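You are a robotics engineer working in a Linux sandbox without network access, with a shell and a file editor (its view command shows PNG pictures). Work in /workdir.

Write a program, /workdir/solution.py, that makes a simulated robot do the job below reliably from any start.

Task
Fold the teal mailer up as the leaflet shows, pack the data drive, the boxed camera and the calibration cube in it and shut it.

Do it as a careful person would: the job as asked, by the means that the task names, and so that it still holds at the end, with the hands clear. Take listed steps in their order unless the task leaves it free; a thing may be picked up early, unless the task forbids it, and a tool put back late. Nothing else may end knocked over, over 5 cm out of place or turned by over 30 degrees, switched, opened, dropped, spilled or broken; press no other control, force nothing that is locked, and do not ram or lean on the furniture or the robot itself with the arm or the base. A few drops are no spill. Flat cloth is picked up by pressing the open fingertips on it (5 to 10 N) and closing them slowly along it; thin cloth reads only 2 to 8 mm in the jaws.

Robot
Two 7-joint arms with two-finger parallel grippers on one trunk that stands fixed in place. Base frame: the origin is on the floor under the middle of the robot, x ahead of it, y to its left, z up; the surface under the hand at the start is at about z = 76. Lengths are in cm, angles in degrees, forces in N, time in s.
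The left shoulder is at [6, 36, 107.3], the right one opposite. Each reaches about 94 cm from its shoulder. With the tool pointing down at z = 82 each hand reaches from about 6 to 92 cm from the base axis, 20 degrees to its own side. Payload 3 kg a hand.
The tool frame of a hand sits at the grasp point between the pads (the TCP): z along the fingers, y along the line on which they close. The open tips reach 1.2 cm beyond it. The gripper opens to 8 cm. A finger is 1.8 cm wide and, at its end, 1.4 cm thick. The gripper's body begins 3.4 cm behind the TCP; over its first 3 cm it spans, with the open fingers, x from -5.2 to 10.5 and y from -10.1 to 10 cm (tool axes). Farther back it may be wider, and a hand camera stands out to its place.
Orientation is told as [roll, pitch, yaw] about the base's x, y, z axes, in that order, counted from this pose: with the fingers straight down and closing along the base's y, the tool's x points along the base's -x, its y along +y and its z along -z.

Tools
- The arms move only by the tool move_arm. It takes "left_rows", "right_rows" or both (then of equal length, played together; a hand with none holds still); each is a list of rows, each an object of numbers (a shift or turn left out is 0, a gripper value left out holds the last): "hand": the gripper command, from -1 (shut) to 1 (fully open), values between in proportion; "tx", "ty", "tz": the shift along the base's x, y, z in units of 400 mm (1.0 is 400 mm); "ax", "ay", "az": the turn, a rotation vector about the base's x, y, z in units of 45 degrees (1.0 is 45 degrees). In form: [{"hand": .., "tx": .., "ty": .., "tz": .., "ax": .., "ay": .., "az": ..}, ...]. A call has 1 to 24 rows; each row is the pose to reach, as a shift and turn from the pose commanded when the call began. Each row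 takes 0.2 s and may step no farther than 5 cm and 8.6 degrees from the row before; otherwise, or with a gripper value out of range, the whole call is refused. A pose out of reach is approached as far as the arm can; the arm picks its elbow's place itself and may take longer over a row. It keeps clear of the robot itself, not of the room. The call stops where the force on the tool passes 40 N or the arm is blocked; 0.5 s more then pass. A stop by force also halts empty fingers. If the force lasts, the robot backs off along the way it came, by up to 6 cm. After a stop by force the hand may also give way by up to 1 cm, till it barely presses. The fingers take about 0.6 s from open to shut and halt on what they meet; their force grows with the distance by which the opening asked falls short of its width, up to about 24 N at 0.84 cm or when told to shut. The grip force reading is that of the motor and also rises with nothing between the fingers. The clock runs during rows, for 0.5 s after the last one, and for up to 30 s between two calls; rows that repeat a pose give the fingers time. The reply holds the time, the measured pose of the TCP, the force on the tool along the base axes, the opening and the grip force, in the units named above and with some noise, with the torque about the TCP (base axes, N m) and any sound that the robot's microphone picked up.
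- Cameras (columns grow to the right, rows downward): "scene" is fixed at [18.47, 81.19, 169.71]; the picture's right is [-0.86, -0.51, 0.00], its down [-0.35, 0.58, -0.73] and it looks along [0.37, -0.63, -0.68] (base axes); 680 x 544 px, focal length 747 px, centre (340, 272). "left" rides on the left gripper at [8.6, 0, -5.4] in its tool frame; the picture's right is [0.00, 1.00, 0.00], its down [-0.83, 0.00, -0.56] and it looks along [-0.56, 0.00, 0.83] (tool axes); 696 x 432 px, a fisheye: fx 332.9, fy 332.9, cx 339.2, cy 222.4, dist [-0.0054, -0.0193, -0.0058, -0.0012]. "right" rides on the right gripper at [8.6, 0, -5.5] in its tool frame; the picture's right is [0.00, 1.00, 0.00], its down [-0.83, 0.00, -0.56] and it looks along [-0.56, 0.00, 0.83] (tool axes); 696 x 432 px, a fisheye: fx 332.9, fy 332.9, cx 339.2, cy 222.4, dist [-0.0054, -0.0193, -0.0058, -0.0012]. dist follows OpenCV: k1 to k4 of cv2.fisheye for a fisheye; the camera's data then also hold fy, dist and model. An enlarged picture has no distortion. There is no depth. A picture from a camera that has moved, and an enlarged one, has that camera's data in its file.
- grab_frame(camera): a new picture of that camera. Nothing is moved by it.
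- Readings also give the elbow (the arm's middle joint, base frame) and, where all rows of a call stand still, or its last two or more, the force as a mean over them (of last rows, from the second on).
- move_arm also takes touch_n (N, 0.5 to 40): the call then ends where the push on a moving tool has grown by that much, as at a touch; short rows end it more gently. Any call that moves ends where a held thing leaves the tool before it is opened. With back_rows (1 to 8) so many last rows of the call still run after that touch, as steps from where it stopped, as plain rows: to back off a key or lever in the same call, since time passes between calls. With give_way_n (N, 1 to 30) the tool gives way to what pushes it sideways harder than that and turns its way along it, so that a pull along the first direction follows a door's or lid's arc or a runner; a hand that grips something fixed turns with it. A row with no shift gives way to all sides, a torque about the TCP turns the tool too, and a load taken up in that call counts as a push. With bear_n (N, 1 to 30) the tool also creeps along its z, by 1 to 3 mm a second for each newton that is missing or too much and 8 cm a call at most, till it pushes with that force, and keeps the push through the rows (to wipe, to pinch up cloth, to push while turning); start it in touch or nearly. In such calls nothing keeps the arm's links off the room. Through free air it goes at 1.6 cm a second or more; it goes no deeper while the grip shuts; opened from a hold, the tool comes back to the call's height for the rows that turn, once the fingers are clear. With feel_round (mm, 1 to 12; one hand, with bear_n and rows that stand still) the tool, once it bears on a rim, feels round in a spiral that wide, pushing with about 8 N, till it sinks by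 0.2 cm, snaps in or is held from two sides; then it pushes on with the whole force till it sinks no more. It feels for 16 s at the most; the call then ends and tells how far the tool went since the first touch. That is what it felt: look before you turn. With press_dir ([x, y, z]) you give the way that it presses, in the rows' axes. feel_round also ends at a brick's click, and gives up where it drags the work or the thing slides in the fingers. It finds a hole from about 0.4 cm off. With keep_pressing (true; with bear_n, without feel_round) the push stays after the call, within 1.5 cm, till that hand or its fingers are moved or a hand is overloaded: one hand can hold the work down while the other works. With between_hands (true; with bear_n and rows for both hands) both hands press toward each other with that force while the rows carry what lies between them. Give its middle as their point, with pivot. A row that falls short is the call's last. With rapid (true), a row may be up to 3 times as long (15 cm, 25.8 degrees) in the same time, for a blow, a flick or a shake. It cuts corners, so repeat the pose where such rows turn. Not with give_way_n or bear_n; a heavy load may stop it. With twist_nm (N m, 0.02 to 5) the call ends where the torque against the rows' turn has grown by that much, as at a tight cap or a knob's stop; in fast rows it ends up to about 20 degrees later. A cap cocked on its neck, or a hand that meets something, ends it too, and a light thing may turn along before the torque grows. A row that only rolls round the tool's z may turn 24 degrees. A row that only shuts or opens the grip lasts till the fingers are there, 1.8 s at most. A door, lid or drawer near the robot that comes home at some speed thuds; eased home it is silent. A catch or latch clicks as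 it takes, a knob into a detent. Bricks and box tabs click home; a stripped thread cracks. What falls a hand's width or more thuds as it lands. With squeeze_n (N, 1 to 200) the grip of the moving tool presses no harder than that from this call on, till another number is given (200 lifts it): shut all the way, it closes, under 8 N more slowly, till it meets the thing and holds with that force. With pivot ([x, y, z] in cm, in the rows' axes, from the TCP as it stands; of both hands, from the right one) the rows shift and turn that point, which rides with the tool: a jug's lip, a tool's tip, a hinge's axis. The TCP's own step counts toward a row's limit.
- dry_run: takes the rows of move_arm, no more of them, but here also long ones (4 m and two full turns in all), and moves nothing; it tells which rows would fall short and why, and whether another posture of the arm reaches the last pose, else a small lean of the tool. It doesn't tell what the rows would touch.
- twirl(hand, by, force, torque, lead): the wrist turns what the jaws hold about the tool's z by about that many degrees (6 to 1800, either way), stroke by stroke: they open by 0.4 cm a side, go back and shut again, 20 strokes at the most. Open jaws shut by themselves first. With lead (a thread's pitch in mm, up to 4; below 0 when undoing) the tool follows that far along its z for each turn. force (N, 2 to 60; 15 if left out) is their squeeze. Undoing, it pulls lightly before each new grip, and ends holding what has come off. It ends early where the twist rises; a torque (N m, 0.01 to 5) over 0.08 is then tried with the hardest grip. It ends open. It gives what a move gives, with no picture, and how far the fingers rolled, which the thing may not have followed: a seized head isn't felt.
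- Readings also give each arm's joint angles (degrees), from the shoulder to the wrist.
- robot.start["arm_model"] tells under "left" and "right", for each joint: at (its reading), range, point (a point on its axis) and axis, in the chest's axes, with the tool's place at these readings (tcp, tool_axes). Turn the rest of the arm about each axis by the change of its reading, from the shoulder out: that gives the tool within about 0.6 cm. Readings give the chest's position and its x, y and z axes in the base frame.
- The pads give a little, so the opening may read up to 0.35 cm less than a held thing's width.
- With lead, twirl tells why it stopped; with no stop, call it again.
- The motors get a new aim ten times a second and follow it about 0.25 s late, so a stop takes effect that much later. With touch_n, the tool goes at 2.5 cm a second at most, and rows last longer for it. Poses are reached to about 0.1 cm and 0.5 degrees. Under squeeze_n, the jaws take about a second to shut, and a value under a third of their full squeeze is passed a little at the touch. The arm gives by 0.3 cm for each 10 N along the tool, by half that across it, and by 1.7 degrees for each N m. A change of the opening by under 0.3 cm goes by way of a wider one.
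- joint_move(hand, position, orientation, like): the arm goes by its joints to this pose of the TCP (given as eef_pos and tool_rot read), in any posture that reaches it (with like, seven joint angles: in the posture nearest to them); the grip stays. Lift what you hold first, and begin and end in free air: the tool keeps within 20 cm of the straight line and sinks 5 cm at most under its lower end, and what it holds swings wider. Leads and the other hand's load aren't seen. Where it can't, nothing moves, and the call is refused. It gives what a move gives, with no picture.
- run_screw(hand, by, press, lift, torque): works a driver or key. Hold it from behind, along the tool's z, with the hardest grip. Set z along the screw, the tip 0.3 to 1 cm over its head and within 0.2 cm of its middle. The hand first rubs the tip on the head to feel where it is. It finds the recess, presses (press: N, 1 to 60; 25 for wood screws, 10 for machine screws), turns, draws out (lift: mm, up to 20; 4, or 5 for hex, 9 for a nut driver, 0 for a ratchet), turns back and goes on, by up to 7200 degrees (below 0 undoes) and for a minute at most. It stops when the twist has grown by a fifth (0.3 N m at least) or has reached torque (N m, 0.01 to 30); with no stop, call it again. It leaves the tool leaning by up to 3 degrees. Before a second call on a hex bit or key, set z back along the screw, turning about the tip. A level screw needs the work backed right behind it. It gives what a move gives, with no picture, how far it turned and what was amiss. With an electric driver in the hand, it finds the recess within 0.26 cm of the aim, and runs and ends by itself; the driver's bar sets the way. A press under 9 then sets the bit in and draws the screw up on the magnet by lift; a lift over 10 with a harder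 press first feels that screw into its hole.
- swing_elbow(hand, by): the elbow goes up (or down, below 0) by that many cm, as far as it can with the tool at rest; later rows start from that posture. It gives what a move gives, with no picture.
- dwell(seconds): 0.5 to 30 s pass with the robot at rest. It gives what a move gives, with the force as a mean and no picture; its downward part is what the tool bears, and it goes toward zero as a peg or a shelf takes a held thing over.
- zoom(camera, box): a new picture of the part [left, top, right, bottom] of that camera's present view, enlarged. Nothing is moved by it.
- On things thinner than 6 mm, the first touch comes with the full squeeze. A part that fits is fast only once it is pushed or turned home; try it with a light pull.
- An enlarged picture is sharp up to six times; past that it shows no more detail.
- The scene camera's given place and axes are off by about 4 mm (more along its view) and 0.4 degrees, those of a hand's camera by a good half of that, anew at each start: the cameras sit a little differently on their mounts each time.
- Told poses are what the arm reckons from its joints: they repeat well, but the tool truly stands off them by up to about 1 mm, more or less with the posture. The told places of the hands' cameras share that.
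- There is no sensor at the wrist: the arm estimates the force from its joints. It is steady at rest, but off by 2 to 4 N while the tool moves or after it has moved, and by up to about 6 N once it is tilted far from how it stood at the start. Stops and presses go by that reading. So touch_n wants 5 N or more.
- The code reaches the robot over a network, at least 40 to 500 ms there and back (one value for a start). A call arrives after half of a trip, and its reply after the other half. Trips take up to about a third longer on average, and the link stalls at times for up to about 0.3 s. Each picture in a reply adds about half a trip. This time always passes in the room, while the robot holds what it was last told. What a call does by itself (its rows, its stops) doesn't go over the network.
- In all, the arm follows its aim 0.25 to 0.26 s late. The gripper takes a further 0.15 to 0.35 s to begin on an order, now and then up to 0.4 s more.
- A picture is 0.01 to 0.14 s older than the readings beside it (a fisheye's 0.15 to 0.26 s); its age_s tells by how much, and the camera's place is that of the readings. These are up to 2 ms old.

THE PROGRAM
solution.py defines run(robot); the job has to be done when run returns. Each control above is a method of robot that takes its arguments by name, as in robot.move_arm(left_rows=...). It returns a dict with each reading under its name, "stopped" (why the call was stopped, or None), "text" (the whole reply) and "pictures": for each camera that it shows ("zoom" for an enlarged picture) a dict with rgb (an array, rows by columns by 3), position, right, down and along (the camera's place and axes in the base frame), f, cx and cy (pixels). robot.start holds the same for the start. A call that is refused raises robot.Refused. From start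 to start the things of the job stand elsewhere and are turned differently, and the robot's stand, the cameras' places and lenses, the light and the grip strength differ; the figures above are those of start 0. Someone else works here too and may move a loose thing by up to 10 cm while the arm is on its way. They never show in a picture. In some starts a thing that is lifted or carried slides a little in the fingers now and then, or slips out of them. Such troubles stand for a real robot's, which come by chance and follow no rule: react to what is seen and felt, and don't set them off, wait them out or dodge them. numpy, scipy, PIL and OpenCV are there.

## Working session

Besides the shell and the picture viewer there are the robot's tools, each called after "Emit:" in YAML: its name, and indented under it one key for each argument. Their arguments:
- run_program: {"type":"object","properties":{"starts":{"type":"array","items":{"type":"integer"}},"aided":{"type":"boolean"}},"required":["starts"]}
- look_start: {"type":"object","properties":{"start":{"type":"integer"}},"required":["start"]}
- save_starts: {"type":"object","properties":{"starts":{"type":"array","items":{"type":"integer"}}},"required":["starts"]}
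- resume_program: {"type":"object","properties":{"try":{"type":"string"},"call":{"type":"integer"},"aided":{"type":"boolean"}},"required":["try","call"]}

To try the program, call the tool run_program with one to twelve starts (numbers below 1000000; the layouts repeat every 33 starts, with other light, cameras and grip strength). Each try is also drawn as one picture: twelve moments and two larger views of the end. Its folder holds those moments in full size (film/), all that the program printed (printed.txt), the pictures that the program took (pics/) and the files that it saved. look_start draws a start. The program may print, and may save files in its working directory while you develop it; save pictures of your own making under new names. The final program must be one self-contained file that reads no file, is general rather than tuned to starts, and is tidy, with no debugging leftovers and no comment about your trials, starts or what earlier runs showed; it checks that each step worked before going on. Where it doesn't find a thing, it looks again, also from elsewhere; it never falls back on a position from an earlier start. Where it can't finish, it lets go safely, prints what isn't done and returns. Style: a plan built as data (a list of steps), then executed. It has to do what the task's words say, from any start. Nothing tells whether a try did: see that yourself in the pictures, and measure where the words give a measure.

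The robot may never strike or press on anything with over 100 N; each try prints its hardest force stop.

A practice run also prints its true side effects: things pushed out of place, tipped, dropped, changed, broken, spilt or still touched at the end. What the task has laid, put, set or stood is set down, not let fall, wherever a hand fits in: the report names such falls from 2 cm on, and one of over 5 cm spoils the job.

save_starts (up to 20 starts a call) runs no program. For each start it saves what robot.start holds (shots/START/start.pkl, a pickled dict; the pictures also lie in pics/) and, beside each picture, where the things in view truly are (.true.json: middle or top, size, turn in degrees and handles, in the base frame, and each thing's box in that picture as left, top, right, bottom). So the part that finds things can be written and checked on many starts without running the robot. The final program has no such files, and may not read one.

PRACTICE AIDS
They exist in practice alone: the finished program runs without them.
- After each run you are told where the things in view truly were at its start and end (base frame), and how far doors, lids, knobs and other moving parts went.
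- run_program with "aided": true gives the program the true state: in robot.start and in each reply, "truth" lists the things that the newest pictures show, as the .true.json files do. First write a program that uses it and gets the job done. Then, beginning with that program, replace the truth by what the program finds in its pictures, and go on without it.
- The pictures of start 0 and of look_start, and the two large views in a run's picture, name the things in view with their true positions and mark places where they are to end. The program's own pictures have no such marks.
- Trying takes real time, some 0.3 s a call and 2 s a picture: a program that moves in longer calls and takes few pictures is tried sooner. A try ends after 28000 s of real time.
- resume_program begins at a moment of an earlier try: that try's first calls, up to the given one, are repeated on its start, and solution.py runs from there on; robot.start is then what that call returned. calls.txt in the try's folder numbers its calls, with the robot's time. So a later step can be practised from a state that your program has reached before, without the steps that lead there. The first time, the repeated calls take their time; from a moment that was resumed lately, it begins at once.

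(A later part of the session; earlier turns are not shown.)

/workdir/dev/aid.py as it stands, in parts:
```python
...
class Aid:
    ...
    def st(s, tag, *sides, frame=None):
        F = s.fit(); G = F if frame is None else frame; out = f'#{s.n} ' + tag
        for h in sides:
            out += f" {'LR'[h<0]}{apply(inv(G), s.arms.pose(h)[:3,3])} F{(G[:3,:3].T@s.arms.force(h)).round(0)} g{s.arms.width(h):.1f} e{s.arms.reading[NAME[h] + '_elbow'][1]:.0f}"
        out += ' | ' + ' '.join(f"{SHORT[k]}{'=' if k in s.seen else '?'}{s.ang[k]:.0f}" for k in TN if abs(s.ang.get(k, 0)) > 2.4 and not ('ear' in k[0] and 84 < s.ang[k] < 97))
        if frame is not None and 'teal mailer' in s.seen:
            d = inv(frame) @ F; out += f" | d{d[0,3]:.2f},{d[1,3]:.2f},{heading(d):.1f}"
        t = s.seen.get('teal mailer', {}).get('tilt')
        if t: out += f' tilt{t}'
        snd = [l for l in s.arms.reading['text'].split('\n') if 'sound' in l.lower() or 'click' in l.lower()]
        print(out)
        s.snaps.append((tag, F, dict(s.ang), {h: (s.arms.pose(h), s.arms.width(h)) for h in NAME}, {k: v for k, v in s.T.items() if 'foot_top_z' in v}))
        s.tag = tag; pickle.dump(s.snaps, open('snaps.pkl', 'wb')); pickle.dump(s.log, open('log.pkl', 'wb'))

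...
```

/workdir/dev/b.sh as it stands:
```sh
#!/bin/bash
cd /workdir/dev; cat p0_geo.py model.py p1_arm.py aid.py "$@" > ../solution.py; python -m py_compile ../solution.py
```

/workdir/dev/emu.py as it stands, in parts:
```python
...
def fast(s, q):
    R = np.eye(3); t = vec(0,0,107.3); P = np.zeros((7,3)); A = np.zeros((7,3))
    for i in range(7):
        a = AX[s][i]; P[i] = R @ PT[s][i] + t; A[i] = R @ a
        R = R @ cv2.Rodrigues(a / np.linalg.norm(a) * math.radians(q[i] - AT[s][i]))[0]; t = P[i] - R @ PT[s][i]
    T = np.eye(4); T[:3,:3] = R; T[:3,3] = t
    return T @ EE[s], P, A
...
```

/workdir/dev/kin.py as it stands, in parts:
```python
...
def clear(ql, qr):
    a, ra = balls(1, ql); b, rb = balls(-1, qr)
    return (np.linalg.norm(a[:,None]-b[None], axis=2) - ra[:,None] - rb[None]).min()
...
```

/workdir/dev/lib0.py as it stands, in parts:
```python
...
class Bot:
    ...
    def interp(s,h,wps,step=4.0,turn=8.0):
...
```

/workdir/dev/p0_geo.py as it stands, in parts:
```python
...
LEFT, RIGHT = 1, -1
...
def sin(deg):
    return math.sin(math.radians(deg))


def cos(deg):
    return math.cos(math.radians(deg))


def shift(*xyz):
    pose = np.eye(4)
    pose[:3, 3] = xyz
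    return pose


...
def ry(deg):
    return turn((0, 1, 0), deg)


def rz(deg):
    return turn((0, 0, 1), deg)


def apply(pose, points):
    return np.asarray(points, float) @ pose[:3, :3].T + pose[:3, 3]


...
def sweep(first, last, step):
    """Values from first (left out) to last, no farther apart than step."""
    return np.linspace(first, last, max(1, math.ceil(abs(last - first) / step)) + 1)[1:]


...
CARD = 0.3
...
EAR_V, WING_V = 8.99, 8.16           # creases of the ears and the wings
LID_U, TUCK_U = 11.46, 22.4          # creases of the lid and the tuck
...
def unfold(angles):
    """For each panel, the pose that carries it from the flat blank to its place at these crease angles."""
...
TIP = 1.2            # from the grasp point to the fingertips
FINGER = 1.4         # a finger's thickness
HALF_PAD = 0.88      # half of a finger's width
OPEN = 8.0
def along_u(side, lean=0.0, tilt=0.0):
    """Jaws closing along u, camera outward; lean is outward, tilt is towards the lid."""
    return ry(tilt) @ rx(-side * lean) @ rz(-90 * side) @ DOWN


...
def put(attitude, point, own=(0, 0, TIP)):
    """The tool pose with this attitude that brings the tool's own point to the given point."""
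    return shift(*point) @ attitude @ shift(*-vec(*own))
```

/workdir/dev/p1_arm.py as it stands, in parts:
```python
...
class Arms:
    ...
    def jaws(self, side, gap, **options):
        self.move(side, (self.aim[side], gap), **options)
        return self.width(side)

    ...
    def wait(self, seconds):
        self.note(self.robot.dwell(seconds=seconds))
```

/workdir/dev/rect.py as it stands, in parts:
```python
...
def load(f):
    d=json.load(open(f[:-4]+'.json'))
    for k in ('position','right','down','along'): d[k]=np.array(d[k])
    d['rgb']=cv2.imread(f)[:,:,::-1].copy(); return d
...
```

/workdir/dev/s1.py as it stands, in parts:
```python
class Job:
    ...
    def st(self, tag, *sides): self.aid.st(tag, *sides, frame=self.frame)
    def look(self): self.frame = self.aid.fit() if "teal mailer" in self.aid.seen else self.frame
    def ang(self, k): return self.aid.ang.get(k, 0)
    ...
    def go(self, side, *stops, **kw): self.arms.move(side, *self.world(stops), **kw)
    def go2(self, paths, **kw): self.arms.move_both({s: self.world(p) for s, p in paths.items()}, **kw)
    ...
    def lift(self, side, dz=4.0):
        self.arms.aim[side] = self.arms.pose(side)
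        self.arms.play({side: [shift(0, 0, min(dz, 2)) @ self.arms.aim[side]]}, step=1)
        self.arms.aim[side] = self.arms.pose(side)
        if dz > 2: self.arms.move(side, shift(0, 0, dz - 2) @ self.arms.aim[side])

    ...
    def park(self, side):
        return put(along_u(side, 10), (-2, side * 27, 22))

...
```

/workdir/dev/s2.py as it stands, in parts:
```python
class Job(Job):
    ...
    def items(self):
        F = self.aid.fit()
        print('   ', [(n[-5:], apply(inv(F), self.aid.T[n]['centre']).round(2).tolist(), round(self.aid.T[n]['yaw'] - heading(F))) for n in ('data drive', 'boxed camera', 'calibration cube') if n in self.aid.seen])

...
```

Emit:
resume_program:
  try: "051_start0"
  call: 160
  aided: true

```text
start 0: the program ran to its end; ended at 440 s after 28 calls; force stops 0; side effects: none; picture: runs/053_start0/film.png
truly, at the start (base frame, cm): teal mailer middle [54.8, 1.2, 76.1], turned -105.0 degrees; data drive middle [54.7, -36.3, 77.3], turned -25.0 degrees; teal mailer inside top [55.1, 1.1, 76.3], turned -105.0 degrees; boxed camera middle [57.4, -29.3, 77.7], turned -18.0 degrees; calibration cube middle [52.2, -42.8, 77.8], turned -9.0 degrees; teal mailer left outer wall middle [58.0, 13.0, 76.1], turned to -0.0 degrees (shut 90.0, open 0.0); teal mailer left back ear middle [65.9, 10.0, 76.1], turned to 0.0 degrees (shut 90.0, open 0.0); teal mailer left wall top middle [58.9, 16.1, 76.1], turned to 0.0 degrees (shut 90.0, open 0.0); teal mailer left inner wall middle [59.7, 19.2, 76.1], turned to 0.0 degrees (shut 90.0, open 0.0); teal mailer left front ear middle [49.7, 14.5, 76.1], turned to -0.0 degrees (shut 90.0, open 0.0); teal mailer back wall middle [63.0, -1.1, 76.1], turned to -0.0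 degrees (shut 90.0, open 0.0); teal mailer left lid wing middle [73.9, 6.6, 76.1], turned to 0.0 degrees (shut 90.0, open 0.0); teal mailer front wall middle [46.5, 3.5, 76.1], turned to 0.0 degrees (shut 90.0, open 0.0); teal mailer lid middle [71.1, -3.3, 76.1], turned to -0.0 degrees (shut 90.0, open 0.0); post tray middle [54.7, -36.3, 76.6], turned -21.0 degrees; teal mailer right back ear middle [59.8, -12.1, 76.1], turned to 0.0 degrees (shut 90.0, open 0.0)
truly, at the end (base frame, cm): teal mailer middle [55.4, 7.1, 76.1], turned -91.0 degrees; data drive middle [55.8, 2.4, 77.2], turned -1.0 degrees; teal mailer inside top [55.8, 7.1, 76.3], turned -91.0 degrees; boxed camera middle [55.8, 10.6, 77.6], turned -1.0 degrees; calibration cube middle [54.4, 6.6, 77.7], turned -1.0 degrees; teal mailer right lid wing middle [61.4, -3.3, 87.5], turned to 1.0 degrees (shut 90.0, open 0.0); teal mailer left lid wing middle [61.9, 17.3, 87.5], turned to 0.1 degrees (shut 90.0, open 0.0); teal mailer right wall top middle [55.2, -1.9, 82.0], turned to 82.5 degrees (shut 90.0, open 0.0); teal mailer left wall top middle [55.6, 16.2, 82.0], turned to 84.0 degrees (shut 90.0, open 0.0); teal mailer right outer wall middle [55.2, -2.2, 79.1], turned to 89.5 degrees (shut 90.0, open 0.0); teal mailer left outer wall middle [55.6, 16.5, 79.1], turned to 89.5 degrees (shut 90.0, open 0.0); teal mailer left front ear middle [52.4, 16.2, 79.0], turned to 89.5 degrees (shut 90.0, open 0.0); teal mailer right front ear middle [52.0, -1.8, 79.0], turned to 89.5 degrees (shut 90.0, open 0.0); teal mailer right inner wall middle [55.2, -1.5, 79.2], turned to 96.7 degrees (shut 90.0, open 0.0); teal mailer left inner wall middle [55.6, 15.8, 79.2], turned to 95.3 degrees (shut 90.0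, open 0.0); teal mailer right back ear middle [58.5, -1.9, 79.1], turned to 89.5 degrees (shut 90.0, open 0.0)
truly, parts that move: teal mailer left outer wall turns from 90 (shut) to 0 (open) degrees: -0 at the start, -0 to 89.5 on the way, 89.5 at the end; teal mailer left back ear turns from 90 (shut) to 0 (open) degrees: 0 at the start, 0 to 89.5 on the way, 89.5 at the end; teal mailer left wall top turns from 90 (shut) to 0 (open) degrees: 0 at the start, 0 to 84 on the way, 84 at the end; teal mailer left inner wall turns from 90 (shut) to 0 (open) degrees: 0 at the start, 0 to 95.3 on the way, 95.3 at the end; teal mailer left front ear turns from 90 (shut) to 0 (open) degrees: -0 at the start, -0 to 89.5 on the way, 89.5 at the end; teal mailer back wall turns from 90 (shut) to 0 (open) degrees: -0 at the start, -0 to 86.1 on the way, 86.1 at the end; teal mailer left lid wing turns from 90 (shut) to 0 (open) degrees: 0 at the start, 0 to 0.1 on the way, 0.1 at the end; teal mailer front wall turns from 90 (shut) to 0 (open) degrees: 0 at the start, 0 to 88.8 on the way, 88.8 at the end
data drive width 4.44 [8.  4.5 1.8]
#6 over R[-0.14 -2.82  9.17] F[-1. -0.  0.] g4.4 e-15 | F=89 B=86 Lo?90 Lt=84 Li?95 Ro=90 Rt=82 Ri=97 | d-0.03,0.04,-0.2
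#7 in R[-0.13 -2.85  3.01] F[-1.  1.  1.] g4.4 e-13 | F=89 B=86 Lo=90 Lt=84 Li=95 Ro=90 Rt=82 Ri=97 | d-0.03,0.05,-0.3
#9 out R[ -3.7  -15.93  11.18] F[-0.  1.  0.] g5.0 e-22 | F=89 B=86 Lo?90 Lt?84 Li?95 Ro=90 Rt=82 Ri=97 | d-0.03,0.04,-0.2
    [('drive', [0.5, -2.93, 1.2], -1), ('amera', [2.82, -36.39, 1.7], -17), (' cube', [-2.09, -50.0, 1.8], -8)]
boxed camera width 3.57 [10.   3.6  2.6]
#15 over R[-0.87  2.42  9.87] F[-0. -1. -1.] g3.6 e-14 | F=89 B=86 Lo=90 Lt=84 Li=95 Ro?90 Rt=82 Ri=97 | d-0.05,0.06,-0.5
#16 in R[-0.44  3.46  3.09] F[-2. -1.  0.] g3.6 e-11 | F=89 B=86 Lo=90 Lt=84 Li=95 Ro=90 Rt?82 Ri=97 | d-0.03,0.05,-0.3
#18 out R[ -3.86 -15.95  11.19] F[-1.  1. -0.] g4.2 e-22 | F=89 B=86 Lo?90 Lt?84 Li?95 Ro=90 Rt=82 Ri=97 | d-0.03,0.04,-0.2
    [('drive', [0.54, -4.73, 1.2], 0), ('amera', [0.36, 3.47, 1.6], 0), (' cube', [-2.09, -50.0, 1.8], -8)]
calibration cube width 2.73 [2.8 2.8 2.8]
#24 over R[-1.09 -0.42 10.24] F[-1.  0. -0.] g2.7 e-14 | F=89 B=86 Lo?90 Lt=84 Li=95 Ro=90 Rt=82 Ri=97 | d-0.03,0.04,-0.2
#25 in R[-1.01 -0.54  4.32] F[-1.  2.  0.] g2.7 e-12 | F=89 B=86 Lo=90 Lt=84 Li=95 Ro=90 Rt=82 Ri=97 | d-0.03,0.05,-0.3
#27 out R[ -3.02 -15.98  11.17] F[-0.  1.  0.] g3.4 e-22 | F=89 B=86 Lo?90 Lt?84 Li?95 Ro=90 Rt=82 Ri=97 | d-0.03,0.04,-0.2
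    [('drive', [0.54, -4.73, 1.2], 0), ('amera', [0.36, 3.47, 1.6], 0), (' cube', [-0.96, -0.56, 1.7], 0)]
```

```bash
cd /workdir/dev; cat > s3.py <<'EOF'

class Job(Job):
    def lid_axes(self):
        """Origin in the middle of the lid's crease, w along the lid, u out of its back."""
        back, lid = self.ang('back'), self.ang('lid')
        return shift(*apply(unfold({'back': back})['back'], (LID_U, 0, CARD / 2))) @ ry(90 - back - lid)

    def wing(self, s, tuck=0):
        self.look(); L = self.lid_axes()
        grip = L @ put(along_u(-s, 15), (0, s * 1.5, 13.3))
        def at(a):
            r = np.interp(a, (0, 80, 100, 122), (3.4, 4.0, 3.2, 4.2)); g = OPEN
            y = s * np.interp(a, (82, 98), (g / 2 + FINGER, g / 2))
            return L @ put(along_u(s, 70), (-r * sin(a) + 0.15 * cos(a), s * (WING_V + r * cos(a) + 0.15 * sin(a)), 6.3), (HALF_PAD, -y, TIP))
        def squeeze(a):
            reach = 3.3; front = 0.15 / -cos(a) + reach * math.tan(math.radians(180 - a))
            gap = front + 0.15 + np.interp(a, (122, 140), (2.0, 0.0))
            return L @ put(along_u(s, 70), (-front, s * (WING_V - reach), 6.3), (HALF_PAD, -s * gap / 2, TIP)), gap
        self.go2({-s: [(put(along_u(-s, 15), (5, -s * 12, 27)), 4.0), shift(0, 0, 5) @ grip], s: [(put(along_u(s, 40), (6, s * 22, 17)), OPEN), shift(0, s * 6, 0) @ at(-20)]})
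        self.go(-s, grip); self.arms.jaws(-s, 0); self.st('grip', -s)
        self.go(s, at(-20), step=2)
        for a, b in ((-20, 45), (45, 90), (90, 122)):
            self.go(s, *[at(x) for x in sweep(a, b, 6)]); self.st(f'w{b}', s, -s)
        self.go(s, *[squeeze(x) for x in sweep(126, 156, 5)]); self.arms.wait(3); self.st('sq', s, -s)
        self.go(s, *[squeeze(x) for x in sweep(156, 128, 7)], at(122), at(100), shift(0, s * 7, 1) @ at(90)); self.st('rel', s)
        self.go(s, put(along_u(s, 40), (4, s * 23, 18)), self.park(s))
        if tuck:
            self.tuck(-s, L, grip, tuck); return
        self.arms.jaws(-s, 4); self.lift(-s, 6); self.go(-s, put(along_u(-s, 15), (3, -s * 20, 27)), self.park(-s)); self.st('done')
EOF
cat > t3.py <<'EOF'
def run(robot):
    j = Job(robot); j.frame = shift(55.4, 7.1, 76) @ rz(-1); j.aid.ang.update({'front': 89, 'back': 86, 'lid': 1})
    try:
        j.wing(LEFT); j.wing(RIGHT)
    except (Trouble, robot.Refused) as e: print('TROUBLE', str(e)[-250:]); j.st('end', LEFT, RIGHT)
EOF
./b.sh s1.py s2.py s3.py t3.py; python - <<'EOF'
from p0_geo import *
for s in (1,-1): print(along_u(s,70)[:3,:3].round(2))
EOF
```

```text
[[-0.    1.    0.  ]
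 [ 0.34  0.   -0.94]
 [-0.94 -0.   -0.34]]
[[-0.   -1.    0.  ]
 [-0.34  0.    0.94]
 [-0.94  0.   -0.34]]
```

```bash
cd /workdir/dev; sed -i 's/(HALF_PAD, -y, TIP)/(-HALF_PAD, -y, TIP)/; s/(HALF_PAD, -s \* gap/(-HALF_PAD, -s * gap/' s3.py; ./b.sh s1.py s2.py s3.py t3.py; tail -1 ../runs/053_start0/calls.txt
```

```text
188 440.1 s move_arm
```

Emit:
resume_program:
  try: "053_start0"
  call: 188
  aided: true

```text
start 0: the program ran to its end; ended at 506 s after 30 calls; force stops 0; side effects: none; picture: runs/054_start0/film.png
truly, at the start (base frame, cm): teal mailer middle [54.8, 1.2, 76.1], turned -105.0 degrees; data drive middle [54.7, -36.3, 77.3], turned -25.0 degrees; teal mailer inside top [55.1, 1.1, 76.3], turned -105.0 degrees; boxed camera middle [57.4, -29.3, 77.7], turned -18.0 degrees; calibration cube middle [52.2, -42.8, 77.8], turned -9.0 degrees; teal mailer left outer wall middle [58.0, 13.0, 76.1], turned to -0.0 degrees (shut 90.0, open 0.0); teal mailer left back ear middle [65.9, 10.0, 76.1], turned to 0.0 degrees (shut 90.0, open 0.0); teal mailer left wall top middle [58.9, 16.1, 76.1], turned to 0.0 degrees (shut 90.0, open 0.0); teal mailer left inner wall middle [59.7, 19.2, 76.1], turned to 0.0 degrees (shut 90.0, open 0.0); teal mailer left front ear middle [49.7, 14.5, 76.1], turned to -0.0 degrees (shut 90.0, open 0.0); teal mailer back wall middle [63.0, -1.1, 76.1], turned to -0.0 degrees (shut 90.0, open 0.0); teal mailer left lid wing middle [73.9, 6.6, 76.1], turned to 0.0 degrees (shut 90.0, open 0.0); teal mailer front wall middle [46.5, 3.5, 76.1], turned to 0.0 degrees (shut 90.0, open 0.0); teal mailer lid middle [71.1, -3.3, 76.1], turned to -0.0 degrees (shut 90.0, open 0.0); post tray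 middle [54.7, -36.3, 76.6], turned -21.0 degrees; teal mailer right back ear middle [59.8, -12.1, 76.1], turned to 0.0 degrees (shut 90.0, open 0.0)
truly, at the end (base frame, cm): teal mailer middle [55.9, 7.2, 76.1], turned -92.0 degrees; data drive middle [55.9, 2.6, 77.2], turned -2.0 degrees; teal mailer inside top [56.3, 7.2, 76.3], turned -92.0 degrees; boxed camera middle [56.4, 10.7, 77.6], turned -2.0 degrees; calibration cube middle [54.7, 6.7, 77.7], turned -2.0 degrees; teal mailer right lid wing middle [60.1, -2.2, 87.6], turned to 58.7 degrees (shut 90.0, open 0.0); teal mailer left lid wing middle [60.6, 16.3, 87.6], turned to 59.7 degrees (shut 90.0, open 0.0); teal mailer right wall top middle [55.7, -1.8, 82.0], turned to 82.5 degrees (shut 90.0, open 0.0); teal mailer left wall top middle [56.2, 16.2, 82.0], turned to 84.0 degrees (shut 90.0, open 0.0); teal mailer right outer wall middle [55.7, -2.2, 79.1], turned to 89.5 degrees (shut 90.0, open 0.0); teal mailer left outer wall middle [56.2, 16.5, 79.1], turned to 89.5 degrees (shut 90.0, open 0.0); teal mailer right front ear middle [52.4, -1.7, 79.0], turned to 89.5 degrees (shut 90.0, open 0.0); teal mailer left front ear middle [52.9, 16.3, 79.0], turned to 89.5 degrees (shut 90.0, open 0.0); teal mailer right inner wall middle [55.7, -1.4, 79.2], turned to 96.7 degrees (shut 90.0, open 0.0); teal mailer left inner wall middle [56.1, 15.8, 79.2], turned to 95.3 degrees (shut 90.0, open 0.0); teal mailer right back ear middle [59.0, -1.9, 79.1], turned to 89.5 degrees (shut 90.0, open 0.0)
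truly, parts that move: teal mailer left outer wall turns from 90 (shut) to 0 (open) degrees: -0 at the start, -0 to 89.5 on the way, 89.5 at the end; teal mailer left back ear turns from 90 (shut) to 0 (open) degrees: 0 at the start, 0 to 89.5 on the way, 89.5 at the end; teal mailer left wall top turns from 90 (shut) to 0 (open) degrees: 0 at the start, 0 to 84 on the way, 84 at the end; teal mailer left inner wall turns from 90 (shut) to 0 (open) degrees: 0 at the start, 0 to 95.3 on the way, 95.3 at the end; teal mailer left front ear turns from 90 (shut) to 0 (open) degrees: -0 at the start, -0 to 89.5 on the way, 89.5 at the end; teal mailer back wall turns from 90 (shut) to 0 (open) degrees: -0 at the start, -0 to 86.1 on the way, 86.1 at the end; teal mailer left lid wing turns from 90 (shut) to 0 (open) degrees: 0 at the start, 0 to 156.8 on the way, 59.7 at the end; teal mailer front wall turns from 90 (shut) to 0 (open) degrees: 0 at the start, 0 to 88.8 on the way, 88.8 at the end
#3 grip R[ 6.84  1.14 20.32] F[ 0. -0.  1.] g0.3 e-17 | F?89 B=86 Lo=90 Lt=84 Li=95 Ro?90 Rt=82 Ri?97 | d-0.05,0.01,-0.4
#5 w45 L[ 9.29 12.42 11.66] F[ 6. -1. -1.] g7.9 e61 R[ 6.68  1.14 20.3 ] F[-3.  0.  1.] g0.3 e-17 | F?89 B=86 Lid=-3 Lw=34 Lo=90 Lt=84 Li=95 Ro?90 Rt=82 Ri?97 | d-0.85,-0.20,1.5
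#6 w90 L[ 7.5   9.82 11.77] F[2. 1. 2.] g8.0 e61 R[ 6.78  1.05 20.29] F[-2. -2.  1.] g0.3 e-17 | F=89 B=86 Lid=-3 T=3 Lw=87 Lo=90 Lt=84 Li=95 Ro?90 Rt=82 Ri?97 | d-0.83,-0.21,0.5
#7 w122 L[ 6.7   7.54 11.77] F[2. 2. 3.] g8.0 e60 R[ 6.8   1.13 20.34] F[-1. -2.  0.] g0.3 e-17 | F=89 B=86 Lw=122 Lo=90 Lt=84 Li=95 Ro?90 Rt=82 Ri?97 | d-0.43,-0.14,-0.0
#9 sq L[ 5.61  6.27 11.78] F[ 3. -1.  2.] g1.8 e60 R[ 6.78  1.2  20.39] F[-1.  2.  1.] g0.3 e-17 | F=89 B=86 Lw=157 Lo=90 Lt=84 Li=95 Ro?90 Rt=82 Ri?97 | d-0.05,0.11,-0.3
#10 rel L[ 7.42 16.69 12.74] F[ 1. -2.  1.] g5.9 e63 | F?89 B=86 Lid=3 Lw=58 Lo=90 Lt=84 Li=95 Ro?90 Rt=82 Ri?97 | d0.34,0.12,-0.4
#15 done | F?89 B?86 Lw=60 Lo=90 Lt=84 Li=95 Ro=90 Rt=82 Ri=97 | d0.25,0.06,-0.3
#18 grip L[ 6.43 -1.19 20.39] F[ 2. -2. -1.] g0.3 e41 | F?89 B=86 Lid=3 Lw=60 Lo?90 Lt=84 Li?95 Ro=90 Rt=82 Ri=97 | d-0.01,0.04,0.1
#20 w45 R[  9.22 -12.44  11.75] F[ 4. -0.  5.] g7.9 e-24 L[ 6.42 -1.14 20.37] F[-1.  1. -2.] g0.3 e41 | F?89 B=86 Lw=60 Lo?90 Lt=84 Li?95 Rw=33 Ro=90 Rt=82 Ri=97 | d-0.71,0.22,-1.1
#21 w90 R[ 7.38 -9.78 11.75] F[ 3. -1.  4.] g8.0 e-23 L[ 6.43 -1.14 20.37] F[ 1.  1. -2.] g0.3 e41 | F?89 B=86 Lw=60 Lo?90 Lt=84 Li?95 Rw=88 Ro=90 Rt=82 Ri=97 | d-0.71,0.22,-1.1
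#22 w122 R[ 6.55 -7.5  11.77] F[ 1. -1.  4.] g8.0 e-22 L[ 6.46 -1.14 20.4 ] F[ 2.  2. -3.] g0.3 e41 | F=89 B=86 Lw=60 Lo?90 Lt?84 Li?95 Rw=124 Ro=90 Rt=82 Ri=97 | d-0.71,0.19,-0.5
#24 sq R[ 5.48 -6.28 11.83] F[0. 3. 4.] g1.8 e-22 L[ 6.43 -1.18 20.43] F[ 1. -5. -2.] g0.3 e41 | F=89 B=86 Lw=60 Lo?90 Lt?84 Li?95 Rw=157 Ro=90 Rt=82 Ri=97 | d-0.09,-0.09,0.6
#25 rel R[  7.29 -16.68  12.79] F[1. 2. 3.] g6.0 e-26 | F?89 B=86 Lid=4 Lw=60 Lo?90 Lt=84 Li?95 Rw=57 Ro=90 Rt=82 Ri=97 | d0.30,-0.06,0.1
#30 done | F?89 B?86 Lw=60 Lo=90 Lt=84 Li=95 Rw=59 Ro=90 Rt=82 Ri=97 | d0.30,0.01,0.0
```

```bash
cd /workdir/dev; cat > t3.py <<'EOF'
def run(robot):
    j = Job(robot); j.frame = shift(55.4, 7.1, 76) @ rz(-1); j.aid.ang.update({'front': 89, 'back': 86, 'lid': 1})
    s = LEFT; j.arms.gap[RIGHT] = 0.0; L = j.lid_axes()
    def squeeze(a):
        reach = 3.3; front = 0.15 / -cos(a) + reach * math.tan(math.radians(180 - a))
        gap = front + 0.15 + np.interp(a, (122, 140), (2.0, 0.0))
        return L @ put(along_u(s, 70), (-front, s * (WING_V - reach), 6.3), (-HALF_PAD, -s * gap / 2, TIP)), gap
    def free(tag):
        p, g = squeeze(126)
        j.go(s, *[squeeze(x) for x in (150, 140, 126)], shift(0, s * 5, 0) @ p, step=1); j.st(tag, s)
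        j.arms.wait(3); j.st(tag + ' later')
    def again(a, t):
        p, g = squeeze(126)
        j.go(s, p, *[squeeze(x) for x in sweep(126, a, 5)], step=1); j.arms.wait(t); j.st(f'sq{a} {t}', s)
    try:
        free('first')
        again(156, 15); free('long')
        again(168, 2); free('hard')
        again(176, 2); free('harder')
    except (Trouble, robot.Refused) as e: print('TROUBLE', str(e)[-250:]); j.st('end', LEFT, RIGHT)
EOF
./b.sh s1.py s2.py s3.py t3.py
```

```text
(no output)
```

Emit:
resume_program:
  try: "054_start0"
  call: 197
  aided: true

```text
start 0: the program ran to its end; ended at 520 s after 14 calls; force stops 0; side effects: mailer flap is still touched; picture: runs/055_start0/film.png
truly, at the start (base frame, cm): teal mailer middle [54.8, 1.2, 76.1], turned -105.0 degrees; data drive middle [54.7, -36.3, 77.3], turned -25.0 degrees; teal mailer inside top [55.1, 1.1, 76.3], turned -105.0 degrees; boxed camera middle [57.4, -29.3, 77.7], turned -18.0 degrees; calibration cube middle [52.2, -42.8, 77.8], turned -9.0 degrees; teal mailer left outer wall middle [58.0, 13.0, 76.1], turned to -0.0 degrees (shut 90.0, open 0.0); teal mailer left back ear middle [65.9, 10.0, 76.1], turned to 0.0 degrees (shut 90.0, open 0.0); teal mailer left wall top middle [58.9, 16.1, 76.1], turned to 0.0 degrees (shut 90.0, open 0.0); teal mailer left inner wall middle [59.7, 19.2, 76.1], turned to 0.0 degrees (shut 90.0, open 0.0); teal mailer left front ear middle [49.7, 14.5, 76.1], turned to -0.0 degrees (shut 90.0, open 0.0); teal mailer back wall middle [63.0, -1.1, 76.1], turned to -0.0 degrees (shut 90.0, open 0.0); teal mailer left lid wing middle [73.9, 6.6, 76.1], turned to 0.0 degrees (shut 90.0, open 0.0); teal mailer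 front wall middle [46.5, 3.5, 76.1], turned to 0.0 degrees (shut 90.0, open 0.0); teal mailer lid middle [71.1, -3.3, 76.1], turned to -0.0 degrees (shut 90.0, open 0.0); post tray middle [54.7, -36.3, 76.6], turned -21.0 degrees; teal mailer right back ear middle [59.8, -12.1, 76.1], turned to 0.0 degrees (shut 90.0, open 0.0)
truly, at the end (base frame, cm): teal mailer middle [55.3, 7.3, 76.1], turned -92.0 degrees; data drive middle [55.2, 2.7, 77.2], turned -2.0 degrees; teal mailer inside top [55.7, 7.3, 76.3], turned -92.0 degrees; boxed camera middle [55.6, 10.8, 77.6], turned -1.0 degrees; calibration cube middle [53.8, 6.8, 77.7], turned -1.0 degrees; teal mailer tuck flap middle [62.1, 7.1, 95.4], turned to 0.3 degrees (shut 90.0, open 0.0); teal mailer left lid wing middle [59.8, 15.6, 87.6], turned to 84.2 degrees (shut 90.0, open 0.0); teal mailer left wall top middle [55.6, 16.3, 82.0], turned to 84.0 degrees (shut 90.0, open 0.0); teal mailer lid middle [61.7, 7.1, 87.4], turned to 0.5 degrees (shut 90.0, open 0.0); teal mailer left outer wall middle [55.6, 16.6, 79.1], turned to 89.5 degrees (shut 90.0, open 0.0); teal mailer left inner wall middle [55.6, 15.9, 79.2], turned to 95.3 degrees (shut 90.0, open 0.0); teal mailer back wall middle [61.2, 7.1, 79.1], turned to 86.1 degrees (shut 90.0, open 0.0); teal mailer right lid wing middle [61.3, -3.2, 87.5], turned to 0.9 degrees (shut 90.0, open 0.0); teal mailer front wall middle [49.6, 7.5, 79.0], turned to 88.7 degrees (shut 90.0, open 0.0); teal mailer right wall top middle [55.0, -1.7, 82.0], turned to 82.5 degrees (shut 90.0, open 0.0); teal mailer right back ear middle [58.4, -1.8, 79.1], turned to 89.5 degrees (shut 90.0, open 0.0)
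truly, parts that move: teal mailer left outer wall turns from 90 (shut) to 0 (open) degrees: -0 at the start, -0 to 89.5 on the way, 89.5 at the end; teal mailer left back ear turns from 90 (shut) to 0 (open) degrees: 0 at the start, 0 to 89.5 on the way, 89.5 at the end; teal mailer left wall top turns from 90 (shut) to 0 (open) degrees: 0 at the start, 0 to 84 on the way, 84 at the end; teal mailer left inner wall turns from 90 (shut) to 0 (open) degrees: 0 at the start, 0 to 95.3 on the way, 95.3 at the end; teal mailer left front ear turns from 90 (shut) to 0 (open) degrees: -0 at the start, -0 to 89.5 on the way, 89.5 at the end; teal mailer back wall turns from 90 (shut) to 0 (open) degrees: -0 at the start, -0 to 86.1 on the way, 86.1 at the end; teal mailer left lid wing turns from 90 (shut) to 0 (open) degrees: 0 at the start, 0 to 156.8 on the way, 84.2 at the end; teal mailer front wall turns from 90 (shut) to 0 (open) degrees: 0 at the start, 0 to 88.8 on the way, 88.7 at the end
#1 first L[ 4.76 11.3  11.95] F[ 2. -3.  2.] g6.5 e63 | F=89 B=86 Lw=84 Lo=90 Lt=84 Li=95 | d-0.05,0.12,-0.5
#2 first later | F=89 B=86 Lw=84 Lo=90 Lt=84 Li=95 | d0.05,0.13,-0.5
#4 sq156 15 L[ 5.53  6.22 11.92] F[-3. -3.  3.] g3.7 e60 | F=89 B=86 Lw=90 Lo=90 Lt=84 Li=95 | d0.28,0.78,-6.0
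#5 long L[ 4.77 11.25 11.91] F[ 2. -1.  2.] g6.5 e63 | F=89 B=86 Lw=83 Lo=90 Lt=84 Li=95 | d-0.13,0.16,-0.8
#6 long later | F=89 B=86 Lw=83 Lo=90 Lt=84 Li=95 | d-0.13,0.16,-0.8
#8 sq168 2 L[ 5.81  6.18 11.9 ] F[-4. -1.  2.] g3.6 e60 | F=89 B=86 Lw=98 Lo=90 Lt=84 Li=95 | d0.29,1.00,-8.2
#9 hard L[ 4.74 11.26 11.96] F[ 4. -1.  2.] g6.5 e63 | F=89 B=86 Lw=87 Lo=90 Lt=84 Li=95 | d-0.15,0.19,-1.1
#10 hard later | F=89 B=86 Lw=87 Lo=90 Lt=84 Li=95 | d-0.15,0.19,-1.1
#12 sq176 2 L[ 5.99  6.15 11.9 ] F[-5.  0.  1.] g3.6 e60 | F=89 B=86 Lw=99 Lo=90 Lt=84 Li=95 | d0.33,1.15,-9.8
#13 harder L[ 4.76 11.29 11.93] F[ 2. -2.  2.] g6.5 e63 | F=89 B=86 Lw=84 Lo=90 Lt=84 Li=95 | d-0.07,0.19,-0.8
#14 harder later | F=89 B=86 Lw=84 Lo=90 Lt=84 Li=95 | d-0.07,0.19,-0.8
```

```bash
cd /workdir/dev; cat > s3.py <<'EOF'

class Job(Job):
    def lid_axes(self, lid=None):
        """Origin in the middle of the lid's crease, w along the lid, u out of its back."""
        back, lid = self.ang('back'), self.ang('lid') if lid is None else lid
        return shift(*apply(unfold({'back': back})['back'], (LID_U, 0, CARD / 2))) @ ry(90 - back - lid)

    def tuck_axes(self, lid=None, tuck=None):
        return self.lid_axes(lid) @ shift(0, 0, TUCK_U - LID_U) @ ry(-(self.ang('tuck') if tuck is None else tuck))

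    def tuck(self, s, last=96):
        self.look(); lid, tuck = self.ang('lid'), self.ang('tuck')
        own = put(along_u(s, 55), (0, s * 4.6, 2.6))
        at = lambda k: self.tuck_axes(lid + k * (20 - lid), tuck + k * (last - tuck)) @ own
        away = shift(0, 0, -6)
        self.go(s, (put(along_u(s, 30), (5, s * 20, 26)), 4.0), at(0) @ away); self.go(s, at(0), step=2)
        self.arms.jaws(s, 0); self.st('grip', s)
        for a, b in ((0, 0.5), (0.5, 1)):
            self.go(s, *[at(k) for k in sweep(a, b, 0.04)]); self.st(f't{b}', s)
        self.arms.wait(4)
        self.go(s, *[at(k) for k in sweep(1, 0.5, 0.05)]); self.st('back', s)
        self.arms.jaws(s, 4); self.go(s, at(0.5) @ away, step=2); self.st('rel', s)
        self.go(s, self.park(s)); self.st('done')

    def wing(self, s, last=158):
        self.look(); L = self.lid_axes()
        grip = self.tuck_axes() @ put(along_u(-s, 15), (0, s * 1.5, 2.4))
        def at(a):
            r = np.interp(a, (0, 80, 100, 125), (3.4, 3.8, 3.2, 3.7))
            front = r * sin(a) - 0.15 * cos(a); gap = min(4.5, front + 0.15 + np.interp(a, (110, 140), (2.0, 0.0))) if a > 100 else 4.5
            y = np.interp(a, (82, 98), (gap / 2 + FINGER, gap / 2))
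            return L @ put(along_u(s, 70), (-front, s * (WING_V + r * cos(a) + 0.15 * sin(a)), 6.3), (-HALF_PAD, -s * y, TIP)), gap
        first = at(-20)[0]
        self.go2({-s: [(put(along_u(-s, 15), (-2, -s * 12, 27)), 4.0), grip @ shift(0, 0, -5)], s: [(put(along_u(s, 40), (6, s * 22, 17)), 4.5), shift(0, s * 6, 0) @ first]})
        self.go(-s, grip); self.arms.jaws(-s, 0); self.st('grip', -s)
        self.go(s, first, step=2)
        for a, b in ((-20, 45), (45, 122), (122, last)):
            self.go(s, *[at(x) for x in sweep(a, b, 6)]); self.st(f'w{b}', s, -s)
        self.arms.wait(3)
        self.go(s, *[at(x) for x in sweep(last, 100, 7)], shift(0, s * 7, 1) @ at(100)[0]); self.st('rel', s)
        self.go(s, put(along_u(s, 40), (4, s * 23, 18)), self.park(s))
        self.arms.jaws(-s, 4); self.go(-s, grip @ shift(0, 0, -6), put(along_u(-s, 15), (-2, -s * 20, 27)), self.park(-s)); self.st('done')
EOF
cat > t3.py <<'EOF'
def run(robot):
    j = Job(robot); j.frame = shift(55.4, 7.1, 76) @ rz(-1); j.aid.ang.update({'front': 89, 'back': 86, 'lid': 1})
    try:
        j.tuck(LEFT); j.wing(LEFT); j.wing(RIGHT)
    except (Trouble, robot.Refused) as e: print('TROUBLE', str(e)[-250:]); j.st('end', LEFT, RIGHT)
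EOF
python - <<'EOF'
t=open('aid.py').read()
t=t.replace("and not ('ear' in k[0] and 84 < s.ang[k] < 97))","and not ('ear' in k[0] and 84 < s.ang[k] < 97) and not (k[0] in ('outer', 'top', 'inner') and s.ang.get(('top', k[1]), 0) > 80 and 268 < sum(s.ang.get((n, k[1]), 0) for n in ('outer', 'top', 'inner')) < 269.5))")
open('aid.py','w').write(t)
EOF
./b.sh s1.py s2.py s3.py t3.py
```

```text
(no output)
```

Emit:
resume_program:
  try: "053_start0"
  call: 188
  aided: true

```text
start 0: the program ran to its end; ended at 501 s after 25 calls; force stops 0; side effects: mailer flap is still touched; picture: runs/056_start0/film.png
truly, at the start (base frame, cm): teal mailer middle [54.8, 1.2, 76.1], turned -105.0 degrees; data drive middle [54.7, -36.3, 77.3], turned -25.0 degrees; teal mailer inside top [55.1, 1.1, 76.3], turned -105.0 degrees; boxed camera middle [57.4, -29.3, 77.7], turned -18.0 degrees; calibration cube middle [52.2, -42.8, 77.8], turned -9.0 degrees; teal mailer left outer wall middle [58.0, 13.0, 76.1], turned to -0.0 degrees (shut 90.0, open 0.0); teal mailer left back ear middle [65.9, 10.0, 76.1], turned to 0.0 degrees (shut 90.0, open 0.0); teal mailer left wall top middle [58.9, 16.1, 76.1], turned to 0.0 degrees (shut 90.0, open 0.0); teal mailer left inner wall middle [59.7, 19.2, 76.1], turned to 0.0 degrees (shut 90.0, open 0.0); teal mailer left front ear middle [49.7, 14.5, 76.1], turned to -0.0 degrees (shut 90.0, open 0.0); teal mailer back wall middle [63.0, -1.1, 76.1], turned to -0.0 degrees (shut 90.0, open 0.0); teal mailer left lid wing middle [73.9, 6.6, 76.1], turned to 0.0 degrees (shut 90.0, open 0.0); teal mailer front wall middle [46.5, 3.5, 76.1], turned to 0.0 degrees (shut 90.0, open 0.0); teal mailer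 lid middle [71.1, -3.3, 76.1], turned to -0.0 degrees (shut 90.0, open 0.0); post tray middle [54.7, -36.3, 76.6], turned -21.0 degrees; teal mailer right back ear middle [59.8, -12.1, 76.1], turned to 0.0 degrees (shut 90.0, open 0.0)
truly, at the end (base frame, cm): teal mailer middle [55.8, 6.8, 76.3], turned -89.0 degrees; data drive middle [55.8, 2.1, 77.4], turned 1.0 degrees; teal mailer inside top [56.2, 6.8, 76.4], turned -89.0 degrees; boxed camera middle [55.8, 10.3, 77.7], turned 1.0 degrees; calibration cube middle [54.4, 6.3, 77.8], turned 1.0 degrees; teal mailer tuck flap middle [57.4, 7.1, 94.8], turned to 24.5 degrees (shut 90.0, open 0.0); teal mailer right lid wing middle [60.2, -3.3, 87.6], turned to 1.0 degrees (shut 90.0, open 0.0); teal mailer lid middle [60.1, 7.0, 87.4], turned to 11.4 degrees (shut 90.0, open 0.0); teal mailer left lid wing middle [57.9, 15.1, 86.9], turned to 93.5 degrees (shut 90.0, open 0.0); teal mailer right wall top middle [56.0, -2.1, 82.2], turned to 82.5 degrees (shut 90.0, open 0.0); teal mailer right back ear middle [59.1, -2.1, 79.1], turned to 89.5 degrees (shut 90.0, open 0.0); teal mailer right outer wall middle [56.0, -2.5, 79.3], turned to 89.6 degrees (shut 90.0, open 0.0); teal mailer right inner wall middle [56.0, -1.8, 79.4], turned to 96.7 degrees (shut 90.0, open 0.0); teal mailer right front ear middle [52.7, -2.2, 79.2], turned to 89.5 degrees (shut 90.0, open 0.0); teal mailer left wall top middle [55.6, 15.9, 82.0], turned to 89.7 degrees (shut 90.0, open 0.0); teal mailer back wall middle [61.4, 7.0, 79.2], turned to 91.3 degrees (shut 90.0, open 0.0)
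truly, parts that move: teal mailer left outer wall turns from 90 (shut) to 0 (open) degrees: -0 at the start, -0 to 89.5 on the way, 89.5 at the end; teal mailer left back ear turns from 90 (shut) to 0 (open) degrees: 0 at the start, 0 to 89.5 on the way, 89.5 at the end; teal mailer left wall top turns from 90 (shut) to 0 (open) degrees: 0 at the start, 0 to 89.7 on the way, 89.7 at the end; teal mailer left inner wall turns from 90 (shut) to 0 (open) degrees: 0 at the start, 0 to 95.3 on the way, 89.6 at the end; teal mailer left front ear turns from 90 (shut) to 0 (open) degrees: -0 at the start, -0 to 89.5 on the way, 89.5 at the end; teal mailer back wall turns from 90 (shut) to 0 (open) degrees: -0 at the start, -0 to 91.3 on the way, 91.3 at the end; teal mailer left lid wing turns from 90 (shut) to 0 (open) degrees: 0 at the start, 0 to 162.4 on the way, 93.5 at the end; teal mailer front wall turns from 90 (shut) to 0 (open) degrees: 0 at the start, 0 to 88.8 on the way, 88.8 at the end
#3 grip L[ 6.74  5.56 20.2 ] F[ 3. -1.  1.] g0.3 e60 | F?89 B=86 | d-0.05,0.01,-0.4
#4 t0.5 L[ 2.09  5.56 18.72] F[ 1. -1.  1.] g0.3 e55 | F=89 B=89 Lid=15 T=39 | d1.95,0.05,-0.3 tilt1
#5 t1 L[-0.87  5.53 16.53] F[-8. -2. 33.] g0.3 e60 | F=89 B=91 Lid=20 T=69 | d3.90,-0.17,-1.9 tilt11
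#7 back L[ 0.56  5.63 19.13] F[ 3. -0.  1.] g0.3 e60 | F=89 B=91 Lid=11 T=35 | d0.04,-0.06,-1.7 tilt1
#9 rel L[-2.5  10.54 20.87] F[ 3. -1.  2.] g4.0 e64 | F=89 B=91 Lid=10 T=35 | d0.00,-0.02,-1.8
#10 done | F?89 B?91 Lid?10 T=35 | d-0.00,0.00,-1.8
#13 grip R[ 0.86  1.18 19.17] F[-2. -0.  1.] g0.3 e-14 | F=89 B=91 Lid=10 T=34 | d0.04,-0.05,0.1
#15 w45 L[ 5.69 12.4  12.77] F[4. 2. 2.] g4.4 e60 R[ 0.82  1.15 19.19] F[-3. -0.  2.] g0.3 e-14 | F?89 B=91 Lid=10 T=34 Lw=35 | d-0.13,-0.06,-0.2
#16 w122 L[ 3.62  7.89 12.46] F[3. 3. 3.] g4.5 e59 R[ 0.84  1.14 19.19] F[-3. -2.  2.] g0.3 e-14 | F=89 B=91 Lid=9 T=35 Lw=122 | d-0.14,-0.06,-0.1
#17 w158 L[ 3.81  6.28 12.43] F[2. 3. 2.] g1.6 e59 R[ 0.85  1.15 19.2 ] F[-2. -2.  3.] g0.3 e-14 | F=89 B=91 Lid=9 T=35 Lw=162 | d-0.20,-0.07,-0.0
#19 rel L[ 3.56 16.3  13.36] F[ 2. -0.  0.] g4.5 e62 | F?89 B=91 Lid=9 T=35 Lw=94 | d-0.22,-0.04,-0.6
#22 done | F?89 B?91 Lid?9 T=35 Lw=94 | d-0.25,-0.01,-0.3
TROUBLE an arm did not get where it was sent
#25 end L[ 1.25 -1.11 20.21] F[ 2. -2.  2.] g0.3 e26 R[  9.36 -18.76  12.61] F[1. 2. 4.] g4.5 e-24 | F?89 B=91 Lid=11 T=24 Lw=94 | d0.64,-0.31,4.7 tilt1
```

```bash
cd /workdir/dev; python - <<'EOF'
from emu import *
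np.set_printoptions(precision=0,suppress=True,linewidth=150)
L=pickle.load(open('../runs/056_start0/log.pkl','rb'))
for i,l in enumerate(L[-7:]):
    print(i,l[3],round(clear(l[1][1][0],l[1][-1][0]),1),l[1][1][0],l[1][-1][0],l[1][1][1],l[1][-1][1], {s:r[-1][:3,3] for s,r in (l[0] or {}).items()})
print(fast(1,L[-1][1][1][0])[0][:3,3])
EOF
tail -4 ../runs/056_start0/calls.txt
```

```text
0 w158 23.5 [ 110.  -69. -110.  122.    7.   46. -110.] [ 93.  36. -59. 122. -43.  -8.   4.] [ 24.  62. 116.] [ 12. -14. 130.] {1: array([60., 23., 89.])}
1 rel 21.1 [ 85. -12. -85. 130.  -1.  58. -83.] [ 92.  36. -59. 122. -43.  -8.   3.] [ 14.  42. 138.] [ 12. -14. 130.] {1: array([55., 34., 99.])}
2 rel 21.2 [ 85. -12. -85. 130.  -1.  58. -83.] [ 92.  36. -59. 122. -43.  -8.   3.] [ 14.  42. 138.] [ 12. -14. 130.] {-1: array([56.,  8., 95.])}
3 rel 45.0 [ 85. -12. -85. 130.  -1.  58. -83.] [ 72. -10. -54. 139.   2.  43. -71.] [ 14.  42. 138.] [ 12. -39. 139.] {-1: array([ 52., -20.,  99.])}
4 done 26.1 [103.   6. -80. 146. -44. -12. -20.] [  41.   37.  -36.  117.  104.   81. -153.] [ 13.  29. 138.] [ 27. -24. 129.] {1: array([53.,  7., 99.]), -1: array([ 63., -12.,  89.])}
5 done 25.6 [ 65.  15. -43. 139. -44. -16. -18.] [  41.   37.  -36.  117.  104.   81. -153.] [ 17.  26. 136.] [ 27. -24. 129.] {1: array([56.,  6., 95.])}
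6 done 25.5 [ 66.  15. -44. 139. -44. -16. -18.] [  41.   37.  -36.  117.  104.   81. -153.] [ 17.  26. 136.] [ 27. -24. 129.] {1: array([56.,  6., 95.])}
[56.  6. 96.]
210 494.4 s move_arm
211 497.9 s move_arm
212 499.2 s move_arm
213 500.7 s move_arm
```

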